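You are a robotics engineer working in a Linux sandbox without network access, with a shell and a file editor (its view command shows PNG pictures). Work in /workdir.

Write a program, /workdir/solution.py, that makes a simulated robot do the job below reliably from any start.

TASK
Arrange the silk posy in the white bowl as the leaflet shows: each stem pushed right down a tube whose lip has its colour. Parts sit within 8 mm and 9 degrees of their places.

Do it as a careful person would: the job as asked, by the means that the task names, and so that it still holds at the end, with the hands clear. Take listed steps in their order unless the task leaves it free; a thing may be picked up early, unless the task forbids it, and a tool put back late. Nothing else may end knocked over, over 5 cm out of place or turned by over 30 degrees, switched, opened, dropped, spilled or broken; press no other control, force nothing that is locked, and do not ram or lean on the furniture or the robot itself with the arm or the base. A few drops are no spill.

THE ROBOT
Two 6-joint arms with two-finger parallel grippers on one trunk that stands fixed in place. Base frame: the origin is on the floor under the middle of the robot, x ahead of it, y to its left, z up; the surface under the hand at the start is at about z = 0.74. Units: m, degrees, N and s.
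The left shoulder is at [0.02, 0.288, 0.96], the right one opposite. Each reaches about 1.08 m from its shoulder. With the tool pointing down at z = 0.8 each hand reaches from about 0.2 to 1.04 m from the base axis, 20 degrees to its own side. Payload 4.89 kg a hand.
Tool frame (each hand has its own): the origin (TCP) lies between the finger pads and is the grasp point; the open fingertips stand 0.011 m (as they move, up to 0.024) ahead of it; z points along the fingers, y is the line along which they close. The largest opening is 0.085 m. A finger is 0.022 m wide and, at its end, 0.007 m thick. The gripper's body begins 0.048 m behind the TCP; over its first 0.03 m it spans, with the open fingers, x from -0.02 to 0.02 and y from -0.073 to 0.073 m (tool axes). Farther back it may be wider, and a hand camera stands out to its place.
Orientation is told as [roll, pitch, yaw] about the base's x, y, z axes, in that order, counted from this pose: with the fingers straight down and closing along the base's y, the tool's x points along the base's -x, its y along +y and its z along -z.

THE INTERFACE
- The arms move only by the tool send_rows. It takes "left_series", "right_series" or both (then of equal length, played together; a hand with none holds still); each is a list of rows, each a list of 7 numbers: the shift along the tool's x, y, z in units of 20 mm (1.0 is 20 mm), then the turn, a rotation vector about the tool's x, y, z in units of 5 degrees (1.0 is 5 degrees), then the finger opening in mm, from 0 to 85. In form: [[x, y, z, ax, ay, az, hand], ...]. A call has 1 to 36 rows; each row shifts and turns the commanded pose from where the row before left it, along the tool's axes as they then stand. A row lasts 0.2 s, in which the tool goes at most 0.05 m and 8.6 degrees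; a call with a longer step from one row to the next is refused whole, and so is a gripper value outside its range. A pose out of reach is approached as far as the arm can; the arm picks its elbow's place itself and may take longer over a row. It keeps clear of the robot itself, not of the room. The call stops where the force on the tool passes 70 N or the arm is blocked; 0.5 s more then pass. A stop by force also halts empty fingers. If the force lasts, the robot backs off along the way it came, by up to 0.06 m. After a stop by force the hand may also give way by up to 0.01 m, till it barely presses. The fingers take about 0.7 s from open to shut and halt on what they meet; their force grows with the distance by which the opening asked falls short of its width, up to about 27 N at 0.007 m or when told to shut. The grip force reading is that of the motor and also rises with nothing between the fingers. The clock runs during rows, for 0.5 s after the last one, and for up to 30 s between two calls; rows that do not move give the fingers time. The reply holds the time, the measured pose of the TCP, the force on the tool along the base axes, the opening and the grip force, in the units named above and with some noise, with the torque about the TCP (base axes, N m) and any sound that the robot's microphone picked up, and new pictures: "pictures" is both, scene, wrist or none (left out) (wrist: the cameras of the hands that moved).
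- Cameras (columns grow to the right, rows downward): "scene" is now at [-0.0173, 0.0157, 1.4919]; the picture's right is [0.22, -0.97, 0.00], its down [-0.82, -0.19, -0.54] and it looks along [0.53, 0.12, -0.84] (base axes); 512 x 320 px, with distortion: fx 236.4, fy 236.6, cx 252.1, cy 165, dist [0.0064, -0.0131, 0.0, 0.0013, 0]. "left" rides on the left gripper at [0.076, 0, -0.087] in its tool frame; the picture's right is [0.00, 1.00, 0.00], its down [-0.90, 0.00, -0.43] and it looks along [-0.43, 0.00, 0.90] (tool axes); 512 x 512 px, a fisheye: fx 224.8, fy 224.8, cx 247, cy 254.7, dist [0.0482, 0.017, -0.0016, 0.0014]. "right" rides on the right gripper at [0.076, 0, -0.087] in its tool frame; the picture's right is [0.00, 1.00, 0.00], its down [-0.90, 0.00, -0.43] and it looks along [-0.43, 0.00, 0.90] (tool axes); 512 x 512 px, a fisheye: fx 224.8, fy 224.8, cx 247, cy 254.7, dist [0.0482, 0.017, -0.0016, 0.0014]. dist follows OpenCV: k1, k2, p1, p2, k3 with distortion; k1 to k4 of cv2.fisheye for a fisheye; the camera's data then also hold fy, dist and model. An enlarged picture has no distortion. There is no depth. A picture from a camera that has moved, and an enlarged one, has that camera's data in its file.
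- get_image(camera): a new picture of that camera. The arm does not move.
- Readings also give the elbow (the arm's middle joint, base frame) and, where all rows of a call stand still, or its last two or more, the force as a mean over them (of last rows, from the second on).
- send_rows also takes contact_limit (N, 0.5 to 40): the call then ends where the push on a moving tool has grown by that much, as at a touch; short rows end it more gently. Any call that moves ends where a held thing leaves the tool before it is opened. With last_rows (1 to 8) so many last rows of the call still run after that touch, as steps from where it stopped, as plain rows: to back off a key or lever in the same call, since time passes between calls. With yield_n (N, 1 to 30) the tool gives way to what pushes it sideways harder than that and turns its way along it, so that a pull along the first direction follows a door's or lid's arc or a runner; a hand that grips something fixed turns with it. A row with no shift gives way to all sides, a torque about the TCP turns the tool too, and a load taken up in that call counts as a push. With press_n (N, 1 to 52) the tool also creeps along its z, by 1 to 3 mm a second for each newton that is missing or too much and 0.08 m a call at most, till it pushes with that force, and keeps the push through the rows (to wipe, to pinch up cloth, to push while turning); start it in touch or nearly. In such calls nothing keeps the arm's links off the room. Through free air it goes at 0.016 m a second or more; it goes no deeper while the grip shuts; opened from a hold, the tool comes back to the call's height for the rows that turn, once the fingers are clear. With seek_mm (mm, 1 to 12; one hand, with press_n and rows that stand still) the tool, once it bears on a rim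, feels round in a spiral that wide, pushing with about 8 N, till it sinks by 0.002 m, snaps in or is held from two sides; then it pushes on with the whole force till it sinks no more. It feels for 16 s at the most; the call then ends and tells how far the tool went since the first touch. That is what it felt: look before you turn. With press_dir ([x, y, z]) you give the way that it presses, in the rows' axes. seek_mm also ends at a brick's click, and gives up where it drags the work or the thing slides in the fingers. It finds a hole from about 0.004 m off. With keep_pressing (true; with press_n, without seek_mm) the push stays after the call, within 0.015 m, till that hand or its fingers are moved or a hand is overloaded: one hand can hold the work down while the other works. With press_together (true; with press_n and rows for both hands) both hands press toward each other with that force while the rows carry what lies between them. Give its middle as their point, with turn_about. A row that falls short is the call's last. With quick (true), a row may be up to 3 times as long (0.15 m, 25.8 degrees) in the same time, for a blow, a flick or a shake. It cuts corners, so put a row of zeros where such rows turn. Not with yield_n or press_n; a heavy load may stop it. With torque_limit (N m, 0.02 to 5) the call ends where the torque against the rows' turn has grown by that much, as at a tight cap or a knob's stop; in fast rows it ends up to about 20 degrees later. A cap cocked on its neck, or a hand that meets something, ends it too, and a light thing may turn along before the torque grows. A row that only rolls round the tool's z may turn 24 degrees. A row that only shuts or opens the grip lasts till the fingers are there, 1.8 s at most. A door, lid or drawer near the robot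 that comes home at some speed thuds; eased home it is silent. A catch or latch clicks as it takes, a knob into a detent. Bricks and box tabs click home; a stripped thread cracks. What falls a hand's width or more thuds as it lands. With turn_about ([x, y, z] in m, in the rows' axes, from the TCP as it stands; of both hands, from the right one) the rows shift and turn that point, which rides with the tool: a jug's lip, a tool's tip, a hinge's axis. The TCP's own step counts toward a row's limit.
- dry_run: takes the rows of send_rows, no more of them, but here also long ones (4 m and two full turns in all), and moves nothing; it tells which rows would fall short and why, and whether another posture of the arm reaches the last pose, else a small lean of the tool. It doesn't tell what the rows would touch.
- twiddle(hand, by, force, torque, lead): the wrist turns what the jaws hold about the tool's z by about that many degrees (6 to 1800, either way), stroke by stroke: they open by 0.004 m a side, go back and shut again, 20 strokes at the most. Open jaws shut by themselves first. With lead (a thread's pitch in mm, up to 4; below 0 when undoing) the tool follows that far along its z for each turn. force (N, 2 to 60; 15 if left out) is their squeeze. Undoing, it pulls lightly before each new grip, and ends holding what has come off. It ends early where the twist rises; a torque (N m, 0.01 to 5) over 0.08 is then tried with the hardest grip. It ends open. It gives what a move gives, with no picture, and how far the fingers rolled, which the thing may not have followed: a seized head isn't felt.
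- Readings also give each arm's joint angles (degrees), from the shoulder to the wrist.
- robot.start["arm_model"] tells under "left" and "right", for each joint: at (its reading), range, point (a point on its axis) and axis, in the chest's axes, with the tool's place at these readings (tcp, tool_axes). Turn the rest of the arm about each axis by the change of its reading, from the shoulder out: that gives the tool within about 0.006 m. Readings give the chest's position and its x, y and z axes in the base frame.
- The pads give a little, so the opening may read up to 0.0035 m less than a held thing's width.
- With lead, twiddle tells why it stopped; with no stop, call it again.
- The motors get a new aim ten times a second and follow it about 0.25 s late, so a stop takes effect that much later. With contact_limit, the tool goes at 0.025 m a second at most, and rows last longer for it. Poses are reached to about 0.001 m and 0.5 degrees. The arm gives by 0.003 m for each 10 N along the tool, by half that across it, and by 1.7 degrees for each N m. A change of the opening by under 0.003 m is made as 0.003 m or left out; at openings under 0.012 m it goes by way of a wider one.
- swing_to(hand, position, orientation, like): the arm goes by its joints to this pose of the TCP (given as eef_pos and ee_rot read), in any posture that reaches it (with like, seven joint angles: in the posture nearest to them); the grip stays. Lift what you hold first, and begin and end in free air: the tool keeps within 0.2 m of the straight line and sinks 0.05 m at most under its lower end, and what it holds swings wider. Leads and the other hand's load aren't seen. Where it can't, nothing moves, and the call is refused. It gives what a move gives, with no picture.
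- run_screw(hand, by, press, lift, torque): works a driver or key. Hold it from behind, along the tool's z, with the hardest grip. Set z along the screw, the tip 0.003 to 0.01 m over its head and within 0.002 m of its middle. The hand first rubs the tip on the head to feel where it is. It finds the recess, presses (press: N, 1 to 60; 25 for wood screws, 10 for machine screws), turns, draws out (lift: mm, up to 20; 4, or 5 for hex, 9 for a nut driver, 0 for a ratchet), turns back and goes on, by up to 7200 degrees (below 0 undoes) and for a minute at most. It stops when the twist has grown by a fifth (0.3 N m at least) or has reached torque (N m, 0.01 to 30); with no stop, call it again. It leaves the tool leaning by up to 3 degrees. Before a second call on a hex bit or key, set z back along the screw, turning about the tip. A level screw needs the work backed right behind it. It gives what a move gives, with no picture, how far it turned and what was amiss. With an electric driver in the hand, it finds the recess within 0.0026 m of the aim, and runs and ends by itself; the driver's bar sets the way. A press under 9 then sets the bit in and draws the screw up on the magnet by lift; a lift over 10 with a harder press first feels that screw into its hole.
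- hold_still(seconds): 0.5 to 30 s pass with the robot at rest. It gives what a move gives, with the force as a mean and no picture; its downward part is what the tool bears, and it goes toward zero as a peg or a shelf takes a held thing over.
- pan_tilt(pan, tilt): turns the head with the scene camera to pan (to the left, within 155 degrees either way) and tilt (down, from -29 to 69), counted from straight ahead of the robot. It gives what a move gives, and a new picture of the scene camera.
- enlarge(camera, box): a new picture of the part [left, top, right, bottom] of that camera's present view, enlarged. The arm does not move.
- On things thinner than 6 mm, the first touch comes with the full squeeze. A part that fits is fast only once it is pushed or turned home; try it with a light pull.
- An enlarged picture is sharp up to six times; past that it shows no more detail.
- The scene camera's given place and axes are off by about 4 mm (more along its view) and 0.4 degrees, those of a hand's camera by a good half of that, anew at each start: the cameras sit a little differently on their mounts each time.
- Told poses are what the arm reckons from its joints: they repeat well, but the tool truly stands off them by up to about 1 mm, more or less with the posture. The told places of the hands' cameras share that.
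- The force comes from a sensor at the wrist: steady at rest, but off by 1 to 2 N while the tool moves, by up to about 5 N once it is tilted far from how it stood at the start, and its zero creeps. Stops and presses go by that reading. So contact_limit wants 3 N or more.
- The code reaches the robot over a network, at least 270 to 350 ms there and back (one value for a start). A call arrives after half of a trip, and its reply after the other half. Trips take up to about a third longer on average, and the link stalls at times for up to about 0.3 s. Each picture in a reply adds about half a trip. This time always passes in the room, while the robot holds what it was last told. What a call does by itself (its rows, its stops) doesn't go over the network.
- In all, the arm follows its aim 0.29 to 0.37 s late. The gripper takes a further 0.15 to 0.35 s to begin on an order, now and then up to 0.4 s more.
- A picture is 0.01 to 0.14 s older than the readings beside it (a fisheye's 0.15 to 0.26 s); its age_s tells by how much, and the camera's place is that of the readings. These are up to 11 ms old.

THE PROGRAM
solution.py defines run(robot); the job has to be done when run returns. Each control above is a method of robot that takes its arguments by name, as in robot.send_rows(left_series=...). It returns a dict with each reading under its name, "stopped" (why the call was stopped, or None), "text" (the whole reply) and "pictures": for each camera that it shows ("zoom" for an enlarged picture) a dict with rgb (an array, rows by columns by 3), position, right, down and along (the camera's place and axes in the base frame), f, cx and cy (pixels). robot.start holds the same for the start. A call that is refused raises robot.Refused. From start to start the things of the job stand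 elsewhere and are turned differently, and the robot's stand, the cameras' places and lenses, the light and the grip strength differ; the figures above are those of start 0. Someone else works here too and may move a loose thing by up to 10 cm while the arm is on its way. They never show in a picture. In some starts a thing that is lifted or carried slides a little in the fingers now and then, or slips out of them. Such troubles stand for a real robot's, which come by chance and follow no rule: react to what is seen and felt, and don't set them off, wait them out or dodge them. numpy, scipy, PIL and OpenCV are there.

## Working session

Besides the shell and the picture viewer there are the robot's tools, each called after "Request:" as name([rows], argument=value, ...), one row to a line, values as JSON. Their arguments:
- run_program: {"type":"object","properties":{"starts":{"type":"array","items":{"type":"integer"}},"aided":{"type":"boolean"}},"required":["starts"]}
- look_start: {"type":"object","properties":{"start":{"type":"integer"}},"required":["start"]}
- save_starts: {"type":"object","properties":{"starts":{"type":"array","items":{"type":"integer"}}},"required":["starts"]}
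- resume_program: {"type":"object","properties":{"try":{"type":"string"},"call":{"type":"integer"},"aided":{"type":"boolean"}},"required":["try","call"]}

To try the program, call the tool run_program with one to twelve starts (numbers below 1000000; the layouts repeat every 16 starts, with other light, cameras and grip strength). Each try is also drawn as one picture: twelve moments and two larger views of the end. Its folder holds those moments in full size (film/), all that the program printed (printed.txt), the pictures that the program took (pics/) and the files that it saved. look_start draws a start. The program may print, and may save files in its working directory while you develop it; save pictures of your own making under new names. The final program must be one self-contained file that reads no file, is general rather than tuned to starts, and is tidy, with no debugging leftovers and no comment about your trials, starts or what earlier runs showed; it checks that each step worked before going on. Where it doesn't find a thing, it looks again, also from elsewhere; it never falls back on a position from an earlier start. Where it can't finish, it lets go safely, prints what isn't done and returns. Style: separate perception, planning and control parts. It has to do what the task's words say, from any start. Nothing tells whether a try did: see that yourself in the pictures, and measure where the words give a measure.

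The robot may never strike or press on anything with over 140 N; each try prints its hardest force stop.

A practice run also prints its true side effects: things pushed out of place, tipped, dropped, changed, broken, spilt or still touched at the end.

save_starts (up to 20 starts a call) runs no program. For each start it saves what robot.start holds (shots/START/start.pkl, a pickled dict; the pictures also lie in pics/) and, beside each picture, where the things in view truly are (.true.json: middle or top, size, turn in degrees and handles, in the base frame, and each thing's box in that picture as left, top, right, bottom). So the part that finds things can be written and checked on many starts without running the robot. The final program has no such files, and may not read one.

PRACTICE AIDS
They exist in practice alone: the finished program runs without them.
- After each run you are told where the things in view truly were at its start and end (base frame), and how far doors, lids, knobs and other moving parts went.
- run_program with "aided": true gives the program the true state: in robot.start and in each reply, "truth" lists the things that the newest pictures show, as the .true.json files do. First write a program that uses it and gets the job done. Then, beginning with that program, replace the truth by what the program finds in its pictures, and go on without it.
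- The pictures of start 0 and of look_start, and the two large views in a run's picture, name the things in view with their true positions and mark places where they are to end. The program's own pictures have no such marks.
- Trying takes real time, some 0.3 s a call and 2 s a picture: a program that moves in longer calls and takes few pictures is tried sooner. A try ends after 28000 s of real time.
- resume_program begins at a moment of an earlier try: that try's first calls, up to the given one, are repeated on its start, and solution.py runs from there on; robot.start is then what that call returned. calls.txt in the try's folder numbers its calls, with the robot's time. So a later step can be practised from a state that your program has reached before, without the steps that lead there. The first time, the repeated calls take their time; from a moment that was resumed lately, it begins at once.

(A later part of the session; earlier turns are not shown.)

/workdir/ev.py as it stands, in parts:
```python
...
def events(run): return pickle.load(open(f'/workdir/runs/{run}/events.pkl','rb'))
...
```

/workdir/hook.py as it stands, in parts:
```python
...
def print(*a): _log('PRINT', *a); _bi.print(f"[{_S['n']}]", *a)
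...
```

Request:
run_program(starts=[28,30,31,33,34,39,42,43], aided=true)

```text
start 28: the program ran to its end; ended at 1864 s after 804 calls; force stops 0; side effects: none; picture: runs/022_start28/film.png
truly, at the start (base frame, m): posy bowl middle [0.551, 0.076, 0.779], turned -90.0 degrees; leaf sprig middle [0.414, 0.365, 0.754], turned 9.0 degrees; leaf sprig middle [0.38, 0.076, 0.75], turned -135.0 degrees; leaf sprig middle [0.64, 0.384, 0.75], turned -92.0 degrees; leaf sprig middle [0.349, -0.127, 0.75], turned 162.0 degrees; lavender stem middle [0.391, 0.394, 0.808], turned -90.0 degrees; lavender stem middle [0.392, -0.195, 0.808], turned 0.0 degrees; lavender stem middle [0.463, 0.544, 0.808], turned 90.0 degrees; lavender stem middle [0.462, -0.047, 0.808], turned 180.0 degrees; cream rose middle [0.572, 0.597, 0.752], turned -180.0 degrees; cream rose middle [0.584, -0.308, 0.752], turned -116.0 degrees; cream rose middle [0.449, 0.26, 0.751], turned -23.0 degrees; cream rose middle [0.595, -0.172, 0.751], turned -169.0 degrees; pink rose middle [0.397, 0.646, 0.752], turned -142.0 degrees; pink rose middle [0.324, -0.28, 0.752], turned -164.0 degrees; pink rose middle [0.377, 0.31, 0.751], turned 40.0 degrees
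truly, at the end (base frame, m): posy bowl middle [0.551, 0.076, 0.779], turned -90.0 degrees; leaf sprig middle [0.472, 0.076, 0.838], turned -9.0 degrees; leaf sprig middle [0.633, 0.079, 0.836], turned 71.0 degrees; leaf sprig middle [0.548, 0.158, 0.835], turned 149.0 degrees; leaf sprig middle [0.553, -0.007, 0.835], turned -60.0 degrees; lavender stem middle [0.616, 0.012, 0.834], turned 46.0 degrees; lavender stem middle [0.487, 0.012, 0.834], turned -51.0 degrees; lavender stem middle [0.487, 0.14, 0.834], turned -89.0 degrees; lavender stem middle [0.615, 0.14, 0.834], turned -66.0 degrees; cream rose middle [0.593, 0.034, 0.844], turned -11.0 degrees; cream rose middle [0.509, 0.118, 0.844], turned -60.0 degrees; cream rose middle [0.51, 0.033, 0.844], turned -79.0 degrees; cream rose middle [0.593, 0.119, 0.844], turned 101.0 degrees; pink rose middle [0.551, 0.036, 0.856], turned -43.0 degrees; pink rose middle [0.512, 0.076, 0.856], turned 21.0 degrees; pink rose middle [0.591, 0.076, 0.856], turned 107.0 degrees
done True
filled 17 t 1864.0 real 2235 cpu 61 MB 392

start 30: the program ran to its end; ended at 1948 s after 869 calls; force stops 0; side effects: none; picture: runs/022_start30/film.png
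truly, at the start (base frame, m): posy bowl middle [0.56, 0.099, 0.779], turned 90.0 degrees; leaf sprig middle [0.333, 0.522, 0.75], turned -165.0 degrees; leaf sprig middle [0.619, -0.171, 0.75], turned 131.0 degrees; leaf sprig middle [0.606, 0.29, 0.75], turned -122.0 degrees; leaf sprig middle [0.509, -0.033, 0.75], turned 120.0 degrees; lavender stem middle [0.391, 0.344, 0.808], turned -90.0 degrees; lavender stem middle [0.413, -0.239, 0.808], turned 0.0 degrees; lavender stem middle [0.463, 0.494, 0.808], turned 90.0 degrees; lavender stem middle [0.484, -0.091, 0.808], turned 180.0 degrees; cream rose middle [0.531, 0.256, 0.752], turned 68.0 degrees; cream rose middle [0.583, -0.065, 0.751], turned -114.0 degrees; cream rose middle [0.398, 0.238, 0.752], turned 35.0 degrees; cream rose middle [0.393, 0.06, 0.751], turned 90.0 degrees; pink rose middle [0.408, 0.56, 0.751], turned -73.0 degrees; pink rose middle [0.44, -0.341, 0.752], turned 67.0 degrees; pink rose middle [0.329, 0.227, 0.752], turned -9.0 degrees
truly, at the end (base frame, m): posy bowl middle [0.56, 0.1, 0.779], turned 91.0 degrees; leaf sprig middle [0.478, 0.101, 0.835], turned 122.0 degrees; leaf sprig middle [0.565, 0.018, 0.836], turned -23.0 degrees; leaf sprig middle [0.556, 0.182, 0.836], turned 161.0 degrees; leaf sprig middle [0.643, 0.099, 0.836], turned -63.0 degrees; lavender stem middle [0.495, 0.163, 0.834], turned 160.0 degrees; lavender stem middle [0.498, 0.034, 0.834], turned 106.0 degrees; lavender stem middle [0.623, 0.166, 0.834], turned 2.0 degrees; lavender stem middle [0.626, 0.037, 0.834], turned 86.0 degrees; cream rose middle [0.519, 0.057, 0.844], turned -125.0 degrees; cream rose middle [0.602, 0.143, 0.844], turned -98.0 degrees; cream rose middle [0.517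, 0.141, 0.844], turned -162.0 degrees; cream rose middle [0.603, 0.059, 0.844], turned 137.0 degrees; pink rose middle [0.6, 0.101, 0.856], turned -118.0 degrees; pink rose middle [0.559, 0.14, 0.856], turned -128.0 degrees; pink rose middle [0.521, 0.1, 0.856], turned 166.0 degrees
[468] Looking again: the cream rose has slipped out of the left hand.
[630] Looking again: the pink rose has slipped out of the left hand.
[669] Looking again: the pink rose has slipped out of the left hand.
done True
filled 17 t 1947.4 real 2342 cpu 72 MB 393

start 31: the program ran to its end; ended at 1807 s after 783 calls; force stops 0; side effects: none; picture: runs/022_start31/film.png
truly, at the start (base frame, m): posy bowl middle [0.584, 0.216, 0.779], turned 3.0 degrees; leaf sprig middle [0.667, 0.356, 0.75], turned 80.0 degrees; leaf sprig middle [0.325, 0.135, 0.751], turned 73.0 degrees; leaf sprig middle [0.565, 0.676, 0.75], turned -167.0 degrees; leaf sprig middle [0.531, 0.012, 0.75], turned 122.0 degrees; lavender stem middle [0.391, 0.394, 0.808], turned -90.0 degrees; lavender stem middle [0.392, -0.195, 0.808], turned 0.0 degrees; lavender stem middle [0.463, 0.544, 0.808], turned 90.0 degrees; lavender stem middle [0.462, -0.047, 0.808], turned 180.0 degrees; cream rose middle [0.326, 0.481, 0.752], turned -8.0 degrees; cream rose middle [0.626, 0.022, 0.751], turned -165.0 degrees; cream rose middle [0.421, 0.315, 0.752], turned -139.0 degrees; cream rose middle [0.335, -0.079, 0.752], turned -156.0 degrees; pink rose middle [0.664, 0.468, 0.752], turned 127.0 degrees; pink rose middle [0.41, 0.098, 0.752], turned 148.0 degrees; pink rose middle [0.634, 0.605, 0.752], turned -167.0 degrees
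truly, at the end (base frame, m): posy bowl middle [0.589, 0.215, 0.779], turned 7.0 degrees; leaf sprig middle [0.576, 0.296, 0.835], turned 156.0 degrees; leaf sprig middle [0.508, 0.206, 0.836], turned 104.0 degrees; leaf sprig middle [0.602, 0.133, 0.835], turned -24.0 degrees; leaf sprig middle [0.671, 0.228, 0.835], turned 66.0 degrees; lavender stem middle [0.661, 0.16, 0.834], turned 98.0 degrees; lavender stem middle [0.533, 0.143, 0.834], turned -44.0 degrees; lavender stem middle [0.644, 0.287, 0.834], turned -172.0 degrees; lavender stem middle [0.517, 0.27, 0.834], turned 59.0 degrees; cream rose middle [0.541, 0.251, 0.844], turned -29.0 degrees; cream rose middle [0.637, 0.179, 0.844], turned 102.0 degrees; cream rose middle [0.553, 0.168, 0.844], turned 24.0 degrees; cream rose middle [0.625, 0.262, 0.844], turned -128.0 degrees; pink rose middle [0.595, 0.176, 0.856], turned 112.0 degrees; pink rose middle [0.628, 0.221, 0.856], turned -119.0 degrees; pink rose middle [0.55, 0.209, 0.856], turned -32.0 degrees
[152] Looking again: the leaf sprig has slipped out of the right hand.
[191] Looking again: the leaf sprig has slipped out of the right hand.
done True
filled 17 t 1807.2 real 2250 cpu 62 MB 393

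start 33: the program ran to its end; ended at 2266 s after 1039 calls; force stops 0; side effects: ps cream3 on the floor; picture: runs/022_start33/film.png
truly, at the start (base frame, m): posy bowl middle [0.518, 0.148, 0.779], turned -88.0 degrees; leaf sprig middle [0.336, 0.268, 0.75], turned 122.0 degrees; leaf sprig middle [0.352, 0.105, 0.75], turned -74.0 degrees; leaf sprig middle [0.345, 0.437, 0.75], turned -174.0 degrees; leaf sprig middle [0.394, -0.268, 0.75], turned 20.0 degrees; lavender stem middle [0.391, 0.394, 0.808], turned -90.0 degrees; lavender stem middle [0.436, -0.178, 0.808], turned 2.0 degrees; lavender stem middle [0.463, 0.544, 0.808], turned 90.0 degrees; lavender stem middle [0.501, -0.027, 0.808], turned -178.0 degrees; cream rose middle [0.552, 0.289, 0.752], turned 117.0 degrees; cream rose middle [0.364, 0.021, 0.751], turned -6.0 degrees; cream rose middle [0.339, 0.569, 0.75], turned -61.0 degrees; cream rose middle [0.319, -0.153, 0.752], turned -17.0 degrees; pink rose middle [0.694, 0.473, 0.752], turned 163.0 degrees; pink rose middle [0.549, 0.015, 0.751], turned 77.0 degrees; pink rose middle [0.376, 0.635, 0.752], turned 120.0 degrees
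truly, at the end (base frame, m): posy bowl middle [0.519, 0.148, 0.779], turned -88.0 degrees; leaf sprig middle [0.601, 0.154, 0.835], turned 61.0 degrees; leaf sprig middle [0.524, 0.066, 0.836], turned -22.0 degrees; leaf sprig middle [0.437, 0.143, 0.836], turned -104.0 degrees; leaf sprig middle [0.515, 0.231, 0.835], turned 136.0 degrees; lavender stem middle [0.452, 0.21, 0.834], turned -92.0 degrees; lavender stem middle [0.456, 0.082, 0.834], turned -49.0 degrees; lavender stem middle [0.58, 0.215, 0.834], turned -178.0 degrees; lavender stem middle [0.585, 0.087, 0.834], turned 53.0 degrees; cream rose middle [0.478, 0.105, 0.844], turned -89.0 degrees; cream rose middle [0.559, 0.192, 0.844], turned -102.0 degrees; cream rose middle [0.563, 0.108, 0.844], turned -34.0 degrees; cream rose middle [0.449, -0.353, 0.011], turned 36.0 degrees; pink rose middle [0.479, 0.146, 0.856], turned 10.0 degrees; pink rose middle [0.517, 0.188, 0.856], turned -158.0 degrees; pink rose middle [0.52, 0.109, 0.856], turned 95.0 degrees
[77] Looking again: the leaf sprig has slipped out of the right hand.
[491] Looking again: no cream rose is to be had.
[517] Looking again: no cream rose is to be had.
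[543] Looking again: no cream rose is to be had.
[569] Looking again: no cream rose is to be had.
[595] Looking again: no cream rose is to be had.
[621] Looking again: no cream rose is to be had.
[647] Looking again: no cream rose is to be had.
[673] Looking again: no cream rose is to be had.
[747] Looking again: a stem does not stand in its tube.
[780] Looking again: the pink rose is no longer where it was.
done True
filled 16 t 2266.1 real 2659 cpu 138 MB 393

start 34: the program ran to its end; ended at 2442 s after 1020 calls; force stops 0; side effects: none; picture: runs/022_start34/film.png
truly, at the start (base frame, m): posy bowl middle [0.553, 0.174, 0.779], turned -90.0 degrees; leaf sprig middle [0.695, 0.235, 0.75], turned 84.0 degrees; leaf sprig middle [0.697, -0.119, 0.75], turned 137.0 degrees; leaf sprig middle [0.482, 0.646, 0.75], turned 59.0 degrees; leaf sprig middle [0.404, -0.31, 0.75], turned 21.0 degrees; lavender stem middle [0.441, 0.394, 0.808], turned -90.0 degrees; lavender stem middle [0.442, -0.195, 0.808], turned 0.0 degrees; lavender stem middle [0.513, 0.544, 0.808], turned 90.0 degrees; lavender stem middle [0.512, -0.047, 0.808], turned 180.0 degrees; cream rose middle [0.695, 0.401, 0.751], turned -84.0 degrees; cream rose middle [0.623, -0.041, 0.751], turned 11.0 degrees; cream rose middle [0.402, 0.166, 0.751], turned -165.0 degrees; cream rose middle [0.698, 0.075, 0.751], turned 9.0 degrees; pink rose middle [0.585, 0.304, 0.751], turned -65.0 degrees; pink rose middle [0.416, -0.023, 0.752], turned 140.0 degrees; pink rose middle [0.469, 0.31, 0.751], turned -75.0 degrees
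truly, at the end (base frame, m): posy bowl middle [0.553, 0.174, 0.779], turned -91.0 degrees; leaf sprig middle [0.471, 0.173, 0.836], turned -97.0 degrees; leaf sprig middle [0.555, 0.092, 0.836], turned -24.0 degrees; leaf sprig middle [0.551, 0.256, 0.836], turned 160.0 degrees; leaf sprig middle [0.635, 0.176, 0.836], turned 69.0 degrees; lavender stem middle [0.618, 0.238, 0.834], turned 61.0 degrees; lavender stem middle [0.616, 0.11, 0.834], turned 59.0 degrees; lavender stem middle [0.489, 0.239, 0.834], turned -90.0 degrees; lavender stem middle [0.488, 0.11, 0.834], turned 54.0 degrees; cream rose middle [0.594, 0.131, 0.844], turned -54.0 degrees; cream rose middle [0.511, 0.132, 0.844], turned -38.0 degrees; cream rose middle [0.511, 0.217, 0.844], turned -170.0 degrees; cream rose middle [0.596, 0.216, 0.844], turned -144.0 degrees; pink rose middle [0.513, 0.176, 0.856], turned 126.0 degrees; pink rose middle [0.553, 0.135, 0.856], turned 143.0 degrees; pink rose middle [0.593, 0.173, 0.856], turned -143.0 degrees
[120] Looking again: the leaf sprig has slipped out of the right hand.
[200] Looking again: the left hand cannot bring the leaf sprig to a tube.
[249] Looking again: the left hand cannot bring the leaf sprig to a tube.
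[759] Looking again: the right hand cannot bring the pink rose to a tube.
[805] Looking again: the pink rose has slipped out of the right hand.
done True
filled 17 t 2441.9 real 2903 cpu 162 MB 393

start 39: the program ran to its end; ended at 1974 s after 822 calls; force stops 0; side effects: none; picture: runs/022_start39/film.png
truly, at the start (base frame, m): posy bowl middle [0.57, 0.149, 0.779], turned -81.0 degrees; leaf sprig middle [0.711, 0.554, 0.752], turned -164.0 degrees; leaf sprig middle [0.375, -0.263, 0.75], turned -126.0 degrees; leaf sprig middle [0.393, 0.285, 0.75], turned 64.0 degrees; leaf sprig middle [0.45, -0.318, 0.75], turned 154.0 degrees; lavender stem middle [0.391, 0.394, 0.808], turned -90.0 degrees; lavender stem middle [0.42, -0.237, 0.808], turned 5.0 degrees; lavender stem middle [0.463, 0.544, 0.808], turned 90.0 degrees; lavender stem middle [0.476, -0.084, 0.808], turned -177.0 degrees; cream rose middle [0.456, 0.317, 0.751], turned 97.0 degrees; cream rose middle [0.511, -0.075, 0.78], turned -25.0 degrees; cream rose middle [0.328, 0.541, 0.751], turned -3.0 degrees; cream rose middle [0.389, 0.088, 0.752], turned 116.0 degrees; pink rose middle [0.498, 0.231, 0.751], turned 160.0 degrees; pink rose middle [0.323, -0.023, 0.751], turned -2.0 degrees; pink rose middle [0.626, 0.289, 0.752], turned -80.0 degrees
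truly, at the end (base frame, m): posy bowl middle [0.582, 0.156, 0.779], turned -102.0 degrees; leaf sprig middle [0.597, 0.236, 0.836], turned 151.0 degrees; leaf sprig middle [0.5, 0.172, 0.835], turned -148.0 degrees; leaf sprig middle [0.662, 0.14, 0.836], turned 71.0 degrees; leaf sprig middle [0.561, 0.076, 0.835], turned -161.0 degrees; lavender stem middle [0.532, 0.232, 0.834], turned -102.0 degrees; lavender stem middle [0.63, 0.079, 0.834], turned 63.0 degrees; lavender stem middle [0.658, 0.205, 0.834], turned 168.0 degrees; lavender stem middle [0.505, 0.107, 0.834], turned 153.0 degrees; cream rose middle [0.632, 0.188, 0.844], turned 41.0 degrees; cream rose middle [0.55, 0.206, 0.844], turned -163.0 degrees; cream rose middle [0.531, 0.124, 0.844], turned -107.0 degrees; cream rose middle [0.615, 0.106, 0.844], turned 131.0 degrees; pink rose middle [0.543, 0.163, 0.856], turned -5.0 degrees; pink rose middle [0.59, 0.194, 0.856], turned -58.0 degrees; pink rose middle [0.574, 0.117, 0.856], turned -99.0 degrees
[187] Looking again: the leaf sprig has slipped out of the left hand.
[696] Looking again: the bowl is no longer where it was.
done True
filled 17 t 1974.0 real 2469 cpu 130 MB 392

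start 42: the program ran to its end; ended at 2852 s after 1184 calls; force stops 3, the hardest at 70 N; side effects: none; picture: runs/022_start42/film.png
truly, at the start (base frame, m): posy bowl middle [0.571, 0.142, 0.779], turned -86.0 degrees; leaf sprig middle [0.669, 0.336, 0.75], turned 9.0 degrees; leaf sprig middle [0.54, -0.025, 0.75], turned -102.0 degrees; leaf sprig middle [0.705, 0.505, 0.75], turned 12.0 degrees; leaf sprig middle [0.427, -0.358, 0.75], turned -162.0 degrees; lavender stem middle [0.441, 0.344, 0.808], turned -90.0 degrees; lavender stem middle [0.442, -0.245, 0.808], turned 0.0 degrees; lavender stem middle [0.513, 0.494, 0.808], turned 90.0 degrees; lavender stem middle [0.512, -0.097, 0.808], turned 180.0 degrees; cream rose middle [0.426, 0.15, 0.751], turned 7.0 degrees; cream rose middle [0.353, -0.023, 0.751], turned 174.0 degrees; cream rose middle [0.378, 0.31, 0.752], turned 26.0 degrees; cream rose middle [0.662, -0.051, 0.752], turned 1.0 degrees; pink rose middle [0.444, 0.591, 0.752], turned 126.0 degrees; pink rose middle [0.454, -0.041, 0.769], turned 98.0 degrees; pink rose middle [0.404, 0.427, 0.752], turned -177.0 degrees
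truly, at the end (base frame, m): posy bowl middle [0.571, 0.142, 0.779], turned -87.0 degrees; leaf sprig middle [0.653, 0.149, 0.836], turned 70.0 degrees; leaf sprig middle [0.489, 0.134, 0.836], turned -108.0 degrees; leaf sprig middle [0.563, 0.224, 0.836], turned 162.0 degrees; leaf sprig middle [0.578, 0.06, 0.836], turned -19.0 degrees; lavender stem middle [0.503, 0.202, 0.834], turned 163.0 degrees; lavender stem middle [0.51, 0.074, 0.834], turned -48.0 degrees; lavender stem middle [0.639, 0.082, 0.834], turned 94.0 degrees; lavender stem middle [0.631, 0.21, 0.834], turned 108.0 degrees; cream rose middle [0.526, 0.182, 0.844], turned -45.0 degrees; cream rose middle [0.616, 0.103, 0.844], turned 106.0 degrees; cream rose middle [0.531, 0.098, 0.843], turned -91.0 degrees; cream rose middle [0.611, 0.187, 0.844], turned -133.0 degrees; pink rose middle [0.574, 0.103, 0.856], turned -21.0 degrees; pink rose middle [0.611, 0.144, 0.856], turned -47.0 degrees; pink rose middle [0.531, 0.14, 0.856], turned -94.0 degrees
[1011] Looking again: a stem does not stand in its tube.
[1036] Looking again: no red rose is to be had.
[1062] Looking again: no red rose is to be had.
[1088] Looking again: no red rose is to be had.
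[1114] Looking again: no red rose is to be had.
[1140] Looking again: no red rose is to be had.
done True
filled 16 t 2851.6 real 3270 cpu 277 MB 393

start 43: the program ran to its end; ended at 2184 s after 920 calls; force stops 0; side effects: none; picture: runs/022_start43/film.png
truly, at the start (base frame, m): posy bowl middle [0.503, 0.174, 0.779], turned -90.0 degrees; leaf sprig middle [0.619, 0.611, 0.75], turned -15.0 degrees; leaf sprig middle [0.601, 0.059, 0.75], turned -43.0 degrees; leaf sprig middle [0.604, 0.328, 0.75], turned -26.0 degrees; leaf sprig middle [0.391, -0.285, 0.75], turned -98.0 degrees; lavender stem middle [0.391, 0.394, 0.808], turned -90.0 degrees; lavender stem middle [0.392, -0.195, 0.808], turned 0.0 degrees; lavender stem middle [0.463, 0.544, 0.808], turned 90.0 degrees; lavender stem middle [0.462, -0.047, 0.808], turned 180.0 degrees; cream rose middle [0.606, 0.374, 0.751], turned 162.0 degrees; cream rose middle [0.378, 0.1, 0.751], turned 14.0 degrees; cream rose middle [0.339, 0.423, 0.752], turned -14.0 degrees; cream rose middle [0.33, -0.069, 0.752], turned 7.0 degrees; pink rose middle [0.466, 0.309, 0.752], turned 73.0 degrees; pink rose middle [0.488, 0.044, 0.751], turned 88.0 degrees; pink rose middle [0.479, 0.672, 0.751], turned 155.0 degrees
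truly, at the end (base frame, m): posy bowl middle [0.502, 0.184, 0.779], turned -90.0 degrees; leaf sprig middle [0.5, 0.267, 0.835], turned 148.0 degrees; leaf sprig middle [0.585, 0.185, 0.835], turned 43.0 degrees; leaf sprig middle [0.42, 0.182, 0.836], turned -111.0 degrees; leaf sprig middle [0.504, 0.102, 0.835], turned -32.0 degrees; lavender stem middle [0.438, 0.249, 0.834], turned 162.0 degrees; lavender stem middle [0.566, 0.12, 0.834], turned 14.0 degrees; lavender stem middle [0.566, 0.249, 0.834], turned -180.0 degrees; lavender stem middle [0.438, 0.12, 0.834], turned 141.0 degrees; cream rose middle [0.544, 0.142, 0.844], turned -42.0 degrees; cream rose middle [0.46, 0.227, 0.844], turned -175.0 degrees; cream rose middle [0.459, 0.143, 0.844], turned -60.0 degrees; cream rose middle [0.544, 0.227, 0.844], turned -134.0 degrees; pink rose middle [0.501, 0.145, 0.856], turned -150.0 degrees; pink rose middle [0.462, 0.185, 0.856], turned 1.0 degrees; pink rose middle [0.542, 0.184, 0.856], turned 38.0 degrees
[142] Looking again: the bowl is no longer where it was.
[589] Looking again: the pink rose has slipped out of the right hand.
[630] Looking again: the pink rose has slipped out of the left hand.
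done True
filled 17 t 2184.2 real 2646 cpu 157 MB 393
```

```bash
cd /workdir
grep -n "stop:" runs/022_start42/dev.txt | cut -c1-220; grep -n "red" runs/022_start42/dev.txt | cut -c1-200 | tail -30
```

```text
328:[ 691 1641.4]    stop: stopped in row 2 (left hand): the force on the tool passed its limit at 70 N (the readings are from after the stop); the commanded pose is now the measured one
367:[ 810 1934.5]    stop: stopped in row 3 (left hand): the force on the tool passed its limit at 70 N (the readings are from after the stop); the commanded pose is now the measured one
397:[ 881 2136.1]    stop: stopped in row 2 (left hand): the force on the tool passed its limit at 70 N (the readings are from after the stop); the commanded pose is now the measured one
414:[ 952 2391.9]    stop: stopped in row 7 (left hand): the held thing left the tool; the commanded pose is now the measured one
2:[  43   83.0] STOCK [0.571  0.1423 3.634 ] blocks 2 leaf 0.73 leaf 0.70 leaf 0.64 leaf 0.61 lave 0.51 lave 0.50 lave 0.49 lave 0.48 crea 0.76 crea 0.75 crea 0.69 crea 0.66 pink 0.69 pink 0.67 pink 0
328:[ 691 1641.4]    stop: stopped in row 2 (left hand): the force on the tool passed its limit at 70 N (the readings are from after the stop); the commanded pose is now the measured one
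367:[ 810 1934.5]    stop: stopped in row 3 (left hand): the force on the tool passed its limit at 70 N (the readings are from after the stop); the commanded pose is now the measured one
394:[ 874 2104.7]   stem red rose [0.47  0.294 0.763] score 0.79 dtip [4.2, 1.5, 0.5] dhead [3.1, 6.4, -0.8] z [2.8, 21.9] 
395:[ 876 2123.7] DRAG left red rose [0.473 0.3   0.762] [-0.94 -0.34  0.  ] cost 9.5 tilt 2
397:[ 881 2136.1]    stop: stopped in row 2 (left hand): the force on the tool passed its limit at 70 N (the readings are from after the stop); the commanded pose is now the measured one
399:[ 892 2165.7]   stem red rose [0.457 0.294 0.762] score 0.80 dtip [25.0, 7.5, 1.1] dhead [25.0, 6.9, 0.4] z [3.9, 22.3] 
400:[ 894 2187.5] DRAG left red rose [0.482 0.301 0.762] [-0.94 -0.34  0.  ] cost 9.6 tilt 2
403:[ 911 2227.5]   stem red rose [0.466 0.295 0.762] score 0.73 dtip [22.5, 8.2, -0.2] dhead [22.8, 6.9, -0.1] z [3.7, 22.2] 
404:[ 913 2248.0] DRAG left red rose [0.488 0.302 0.762] [-0.94 -0.34  0.  ] cost 9.8 tilt 2
407:[ 928 2288.9]   stem red rose [0.472 0.296 0.762] score 0.75 dtip [21.5, 6.6, 0.2] dhead [21.4, 6.6, -0.3] z [3.8, 21.9] 
408:[ 930 2309.1] DRAG left red rose [0.493 0.303 0.762] [-0.94 -0.34  0.  ] cost 9.9 tilt 2
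411:[ 945 2356.5]   stem red rose [0.477 0.297 0.762] score 0.83 dtip [19.9, 6.2, -0.4] dhead [20.1, 6.2, 1.2] z [3.5, 23.1] 
412:[ 947 2378.7] DRAG left red rose [0.497 0.303 0.763] [-0.94 -0.34  0.  ] cost 9.9 tilt 1
414:[ 952 2391.9]    stop: stopped in row 7 (left hand): the held thing left the tool; the commanded pose is now the measured one
416:[ 967 2433.0]   stem red rose [0.48  0.297 0.763] score 0.78 dtip [3.1, -0.8, 0.3] dhead [3.0, -0.6, -0.4] z [3.7, 22.7] 
418:[ 970 2440.2] GRIP right red rose [0.483 0.297 0.763] pl 107.2 sl 70.0 side 0.0 at [-2.1, -0.0, 17.7] score 0.66 gap 0.01 cost 5.8 tilt 16
425:[ 984 2477.5] GRIP left red rose [0.441 0.361 0.91 ] pl 145.0 sl 12.0 side 0.0 at [0.4, -0.0, 11.9] score 0.75 gap 0.066 cost 0.0 tilt 47
437:[1005 2540.1]   NOT SEATED red rose 1 
438:[1011 2549.7]   NOT SEATED red rose 3 
442:[1036 2589.2] PRINT Looking again: no red rose is to be had.
445:[1062 2633.2] PRINT Looking again: no red rose is to be had.
448:[1088 2676.8] PRINT Looking again: no red rose is to be had.
451:[1114 2722.3] PRINT Looking again: no red rose is to be had.
454:[1140 2766.3] PRINT Looking again: no red rose is to be had.
```

```bash
cd /workdir && cat hist.py ev.py; sed -n 1,60p runs/022_start33/dev.txt | cut -c1-200
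```

```text
from ev import *
run,name=sys.argv[1:3]; p=np.array(eval(sys.argv[3])); last=None
for e in events(run):
    if e['tag']=='look':
        ts=[t['centre'] for t in e['truth'] if t['name'].startswith(name) and length(np.array(t['centre'][:2])-p)<.12]
        if ts!=last: print(e['n'],e['side'],ts)
        last=ts
from dev import *
import json
def events(run): return pickle.load(open(f'/workdir/runs/{run}/events.pkl','rb'))
@cache
def picmap(run):
    import os
    calls=[int(l.split()[0]) for l in open(f'/workdir/runs/{run}/calls.txt') if 'enlarge' in l]
    pics=sorted(int(f.split('_')[0]) for f in os.listdir(f'/workdir/runs/{run}/pics') if f.endswith('zoom.png'))
    assert len(calls)==len(pics),(len(calls),len(pics))
    return dict(zip(calls,pics))
def picture(run,n):
    n=picmap(run)[n]
    d=json.load(open(f'/workdir/runs/{run}/pics/{n:03d}_zoom.json')); d['rgb']=cv2.imread(f'/workdir/runs/{run}/pics/{n:03d}_zoom.png')[...,::-1].copy(); return d
def st_(x): return x and Stem(KINDS[x[0]],x[1],x[2],x[3])
def view_of(run,e):
    a=e['state']['arms'][e['side']=='right']; p=picture(run,e['n']); v=View(p,Camera(**a['cam'])); v.rgb=p['rgb']; v.n=e['n']; v.side=e['side']
    for b in e['state']['arms']: v.cover_with_hand(b['pose'],b['opening'])
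    if e['state']['filled']: v.cover_with_heads([Bowl(**e['state']['bowl']).seated(i) for i in e['state']['filled']])
    return v
def sheet(ims,cols,out,size=None):
    ims=[cv2.resize(i,(size,size),interpolation=cv2.INTER_AREA) if size else i for i in ims]
    while len(ims)%cols: ims.append(ims[0]*0)
    cv2.imwrite(out,np.vstack([np.hstack(ims[i:i+cols]) for i in range(0,len(ims),cols)]))
def gam(im,g=.7): return (255*(im/255.)**g).astype(np.uint8)
[  43   83.1]   bowl ([-0.2, -0.2], 0.1) [0, 2, 16, 16, 0, 0, 0, 6, 16, 16, 0, 0]
[  43   83.1] STOCK [0.518  0.1475 2.2997] blocks 2 leaf 0.76 leaf 0.75 leaf 0.75 leaf 0.71 lave 0.51 lave 0.51 lave 0.50 lave 0.48 crea 0.76 crea 0.75 crea 0.72 crea 0.67 pink 0.72 pink 0.65 pink 0.6
[  49  103.7]   stem pink rose [0.607 0.003 0.763] score 0.85 dtip [-2.0, 0.5, 0.0] dhead [-1.5, 0.4, -3.5] z [2.3, 19.2] truth-me [0.3, 0.7, -0.7] along 0.0
[  52  109.3]   weigh -0.8
[  52  109.3] GRIP left pink rose [0.606 0.003 0.759] pl 72.2 sl 70.0 side -0.0 at [-2.1, -0.0, 17.7] score 0.64 gap 0.014 cost 2.0 tilt 13
[  53  112.9]   feel left False left 1.1  [0.0, -0.3, 1.0] 0.0136
[  54  114.9]   got True 0.0044
[  55  117.7]   feel left False left 0.3 tip off 0.1 [-0.3, -0.2, 0.0] 0.0044
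[  56  119.1]   weigh -0.1
[  57  121.5] PUT DOWN left
[  61  133.2]   feel left True left 3.0 tip off 2.9 [-0.8, -0.6, 1.0] 0.0044
[  70  154.3]   stem leaf sprig [ 0.406 -0.3    0.759] score 0.84 dtip [-0.6, 0.9, 0.0] dhead [-0.7, 0.7, -0.6] z [2.3, 18.0] truth-me [2.7, 1.2, -2.4] along -0.3
[  73  160.2]   weigh -1.8
[  73  160.2] GRIP right leaf sprig [ 0.405 -0.3    0.758] pl 51.7 sl 64.0 side 0.0 at [-3.3, -0.0, 18.9] score 0.76 gap 0.02 cost 0.8 tilt 16
[  74  163.9]   feel right False left 1.0  [0.8, -1.2, 1.4] 0.02
[  75  166.1]   got True 0.0044
[  76  168.6]    stop: stopped in row 9 (right hand): the held thing left the tool; the commanded pose is now the measured one
[  76  168.6]    TEXT 0], [0.0001, 0.0, 1.0]] head pan, tilt: [14.3, 56.3] heard: thud stopped in row 9 (right hand): the held thing left the tool; the commanded pose is now the measured one
[  77  169.9] PRINT Looking again: the leaf sprig has slipped out of the right hand.
[ 103  209.7]   bowl ([0.1, 0.2], -0.2) [0, 0, 10, 11, 0, 0, 0, 8, 17, 16, 8, 0]
[ 103  209.7] STOCK [0.5181 0.1473 2.2652] blocks 2 leaf 0.77 leaf 0.73 leaf 0.72 leaf 0.72 lave 0.52 lave 0.51 lave 0.50 lave 0.47 crea 0.74 crea 0.71 crea 0.69 pink 0.71 pink 0.67 pink 0.66 pink 0.5
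[ 112  237.1]   stem leaf sprig [ 0.411 -0.29   0.761] score 0.89 dtip [-0.6, 1.1, 0.0] dhead [-1.2, 0.0, -3.4] z [2.3, 17.3] truth-me [1.8, 0.5, -1.9] along 0.1
[ 115  243.0]   weigh -0.8
[ 115  243.0] GRIP left leaf sprig [ 0.41  -0.29   0.757] pl 51.7 sl 64.0 side 0.0 at [-3.3, 0.0, 18.9] score 0.77 gap 0.02 cost 0.9 tilt 17
[ 116  246.7]   feel left False left 0.9  [0.4, -0.1, 0.4] 0.02
[ 117  248.7]   got True 0.0048
[ 118  251.5]   feel left False left 0.7 tip off 0.9 [0.4, -0.3, -0.2] 0.0048
[ 119  252.9]   weigh 0.1
[ 125  262.8]   held score 0.77 dtip [-1.7, 0.1, 1.3] dhead [-0.7, 0.5, 1.5] truth-me [1.0, -2.9, -2.5] along -0.4
[ 125  262.8]   hold left pl 50.4 sl 63.4 side 0.1 at [-3.2, -0.7, 18.4] score 0.77 gap 0.0048
[ 126  266.8] INSERT left (1, 180)
[ 130  276.6]   bowl ([0.1, 0.1], -0.1) [16]
[ 131  280.3]   feel left False left 0.5 tip off 0.3 [1.5, 1.0, 0.2] 0.0048
[ 132  282.3]   pre tip off 0.7
[ 133  286.5]   feel left False left 0.9 tip off 0.4 [0.7, 2.2, 0.1] 0.0048
[ 135  290.5]   feel left True left 8.3 tip off 0.2 [0.8, 1.6, -0.1] 0.0048
[ 138  295.2]   inserted True 1
[ 146  312.4]   stem leaf sprig [0.364 0.285 0.758] score 0.86 dtip [-1.0, -0.3, -1.3] dhead [-0.9, -0.8, -0.2] z [0.4, 17.4] truth-me [-0.2, 3.7, -1.3] along 1.8
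[ 149  319.7]   weigh -1.7
[ 149  319.7] GRIP left leaf sprig [0.363 0.285 0.757] pl 51.7 sl 64.0 side -0.0 at [-3.3, -0.0, 18.9] score 0.73 gap 0.02 cost 1.7 tilt 16
[ 150  323.3]   feel left False left 0.7  [-0.8, -1.0, 1.4] 0.0204
[ 151  325.3]   got True 0.0044
[ 152  328.1]   feel left False left 0.2 tip off 0.4 [-0.9, -1.0, 1.1] 0.0044
[ 153  329.5]   weigh -1.1
[ 158  342.6]   held score 0.69 dtip [-0.2, -0.9, 1.7] dhead [0.0, -0.4, 2.3] truth-me [1.3, -2.2, -2.6] along 0.0
[ 158  342.6]   hold left pl 49.8 sl 63.3 side -0.2 at [-2.7, -0.1, 17.4] score 0.69 gap 0.0044
[ 159  349.3] INSERT left (0, 180)
[ 163  356.3]   bowl ([-0.7, 0.0], -0.0) [14]
[ 164  359.9]   feel left False left 1.5 tip off 1.6 [0.5, 0.3, -1.0] 0.0044
[ 165  361.9]   pre tip off 0.3
[ 166  366.1]   feel left False left 1.0 tip off 0.3 [-0.2, 2.4, 2.7] 0.0044
[ 168  370.0]   feel left True left 10.4 tip off 0.6 [-2.7, 3.4, 0.9] 0.0044
[ 171  374.8]   inserted True 2
[ 177  385.8]   stem leaf sprig [0.319 0.094 0.759] score 0.90 dtip [0.8, 0.7, -0.7] dhead [0.6, 0.9, -1.5] z [2.3, 17.3] truth-me [1.1, -2.0, -2.0] along -0.7
[ 180  394.3]   weigh 0.7
[ 180  394.3] GRIP left leaf sprig [0.319 0.095 0.757] pl 51.7 sl 64.0 side 0.0 at [-3.3, -0.0, 18.9] score 0.72 gap 0.02 cost 1.5 tilt 17
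[ 181  397.9]   feel left False left 0.9  [0.1, 0.2, -0.4] 0.0196
[ 182  399.9]   got True 0.0044
[ 183  402.7]   feel left False left 0.4 tip off 0.2 [-0.1, 0.7, -1.0] 0.0044
[ 184  404.1]   weigh 1.0
```

```bash
cd /workdir && export OMP_NUM_THREADS=1 && cat > q.py <<'EOF'
from ev import *
for e in events('022_start33'):
    if e['n']<115: print(e['n'],e['tag'],e.get('side'),[np.round(t['centre'],3).tolist() for t in e['truth'] if t['name'].startswith('cream')])
EOF
python3 q.py; sed -n 44,80p runs/022_start33/calls.txt | cut -c1-150; ls runs/022_start33; ls runs/022_start33/film
```

```text
28 look right [[0.552, 0.289, 0.752], [0.364, 0.021, 0.751], [0.339, 0.569, 0.75], [0.319, -0.153, 0.752]]
30 look right [[0.552, 0.289, 0.752], [0.364, 0.021, 0.751], [0.339, 0.569, 0.75], [0.319, -0.153, 0.752]]
32 look right [[0.552, 0.289, 0.752], [0.364, 0.021, 0.751], [0.339, 0.569, 0.75], [0.319, -0.153, 0.752]]
34 look right [[0.552, 0.289, 0.752], [0.364, 0.021, 0.751], [0.339, 0.569, 0.75], [0.319, -0.153, 0.752]]
37 look left [[0.552, 0.289, 0.752], [0.364, 0.021, 0.751], [0.339, 0.569, 0.75], [0.319, -0.153, 0.752]]
39 look left [[0.552, 0.289, 0.752], [0.364, 0.021, 0.751], [0.339, 0.569, 0.75], [0.319, -0.153, 0.752]]
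41 look left [[0.552, 0.289, 0.752], [0.364, 0.021, 0.751], [0.339, 0.569, 0.75], [0.319, -0.153, 0.752]]
43 look left [[0.552, 0.289, 0.752], [0.364, 0.021, 0.751], [0.339, 0.569, 0.75], [0.319, -0.153, 0.752]]
43 stock None [[0.552, 0.289, 0.752], [0.364, 0.021, 0.751], [0.339, 0.569, 0.75], [0.319, -0.153, 0.752]]
45 look left [[0.552, 0.289, 0.752], [0.364, 0.021, 0.751], [0.339, 0.569, 0.75], [0.319, -0.153, 0.752]]
47 look left [[0.552, 0.289, 0.752], [0.364, 0.021, 0.751], [0.339, 0.569, 0.75], [0.319, -0.153, 0.752]]
49 look left [[0.552, 0.289, 0.752], [0.364, 0.021, 0.751], [0.339, 0.569, 0.75], [0.319, -0.153, 0.752]]
49 stem None [[0.552, 0.289, 0.752], [0.364, 0.021, 0.751], [0.339, 0.569, 0.75], [0.319, -0.153, 0.752]]
66 look right [[0.552, 0.289, 0.752], [0.364, 0.021, 0.751], [0.339, 0.569, 0.75], [0.319, -0.153, 0.752]]
68 look right [[0.552, 0.289, 0.752], [0.364, 0.021, 0.751], [0.339, 0.569, 0.75], [0.319, -0.153, 0.752]]
70 look right [[0.552, 0.289, 0.752], [0.364, 0.021, 0.751], [0.339, 0.569, 0.75], [0.319, -0.153, 0.752]]
70 stem None [[0.552, 0.289, 0.752], [0.364, 0.021, 0.751], [0.339, 0.569, 0.75], [0.319, -0.153, 0.752]]
103 stock None [[0.552, 0.289, 0.752], [0.364, 0.021, 0.751], [0.339, 0.569, 0.75], [0.449, -0.353, 0.011]]
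106 look left [[0.552, 0.289, 0.752], [0.364, 0.021, 0.751], [0.339, 0.569, 0.75], [0.449, -0.353, 0.011]]
110 look left [[0.552, 0.289, 0.752], [0.364, 0.021, 0.751], [0.339, 0.569, 0.75], [0.449, -0.353, 0.011]]
112 look left [[0.552, 0.289, 0.752], [0.364, 0.021, 0.751], [0.339, 0.569, 0.75], [0.449, -0.353, 0.011]]
112 stem None [[0.552, 0.289, 0.752], [0.364, 0.021, 0.751], [0.339, 0.569, 0.75], [0.449, -0.353, 0.011]]
44 96.9 s send_rows
45 97.3 s enlarge
46 100.7 s send_rows
47 101.1 s enlarge
48 103.7 s send_rows
49 104.1 s enlarge
50 106.5 s send_rows
51 107.9 s send_rows
52 109.3 s hold_still
53 112.9 s send_rows
54 114.9 s send_rows
55 117.7 s send_rows
56 119.1 s hold_still
57 121.5 s send_rows
58 125.0 s send_rows
59 127.0 s send_rows
60 131.8 s send_rows
61 133.2 s send_rows
62 135.3 s send_rows
63 137.5 s send_rows
64 145.4 s send_rows
65 148.1 s send_rows
66 148.4 s enlarge
67 151.5 s send_rows
68 151.9 s enlarge
69 154.3 s send_rows
70 154.7 s enlarge
71 157.5 s send_rows
72 158.9 s send_rows
73 160.2 s hold_still
74 163.9 s send_rows
75 166.1 s send_rows
76 168.6 s send_rows
77 169.9 s send_rows
78 173.2 s send_rows
79 175.7 s send_rows
80 176.1 s enlarge
calls.txt
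dev.txt
events.pkl
film
film.png
pics
printed.txt
solution.py
00_0s.png
01_45s.png
02_118s.png
03_196s.png
04_309s.png
05_486s.png
06_789s.png
07_976s.png
08_1209s.png
09_1496s.png
10_1842s.png
11_2266s.png
```

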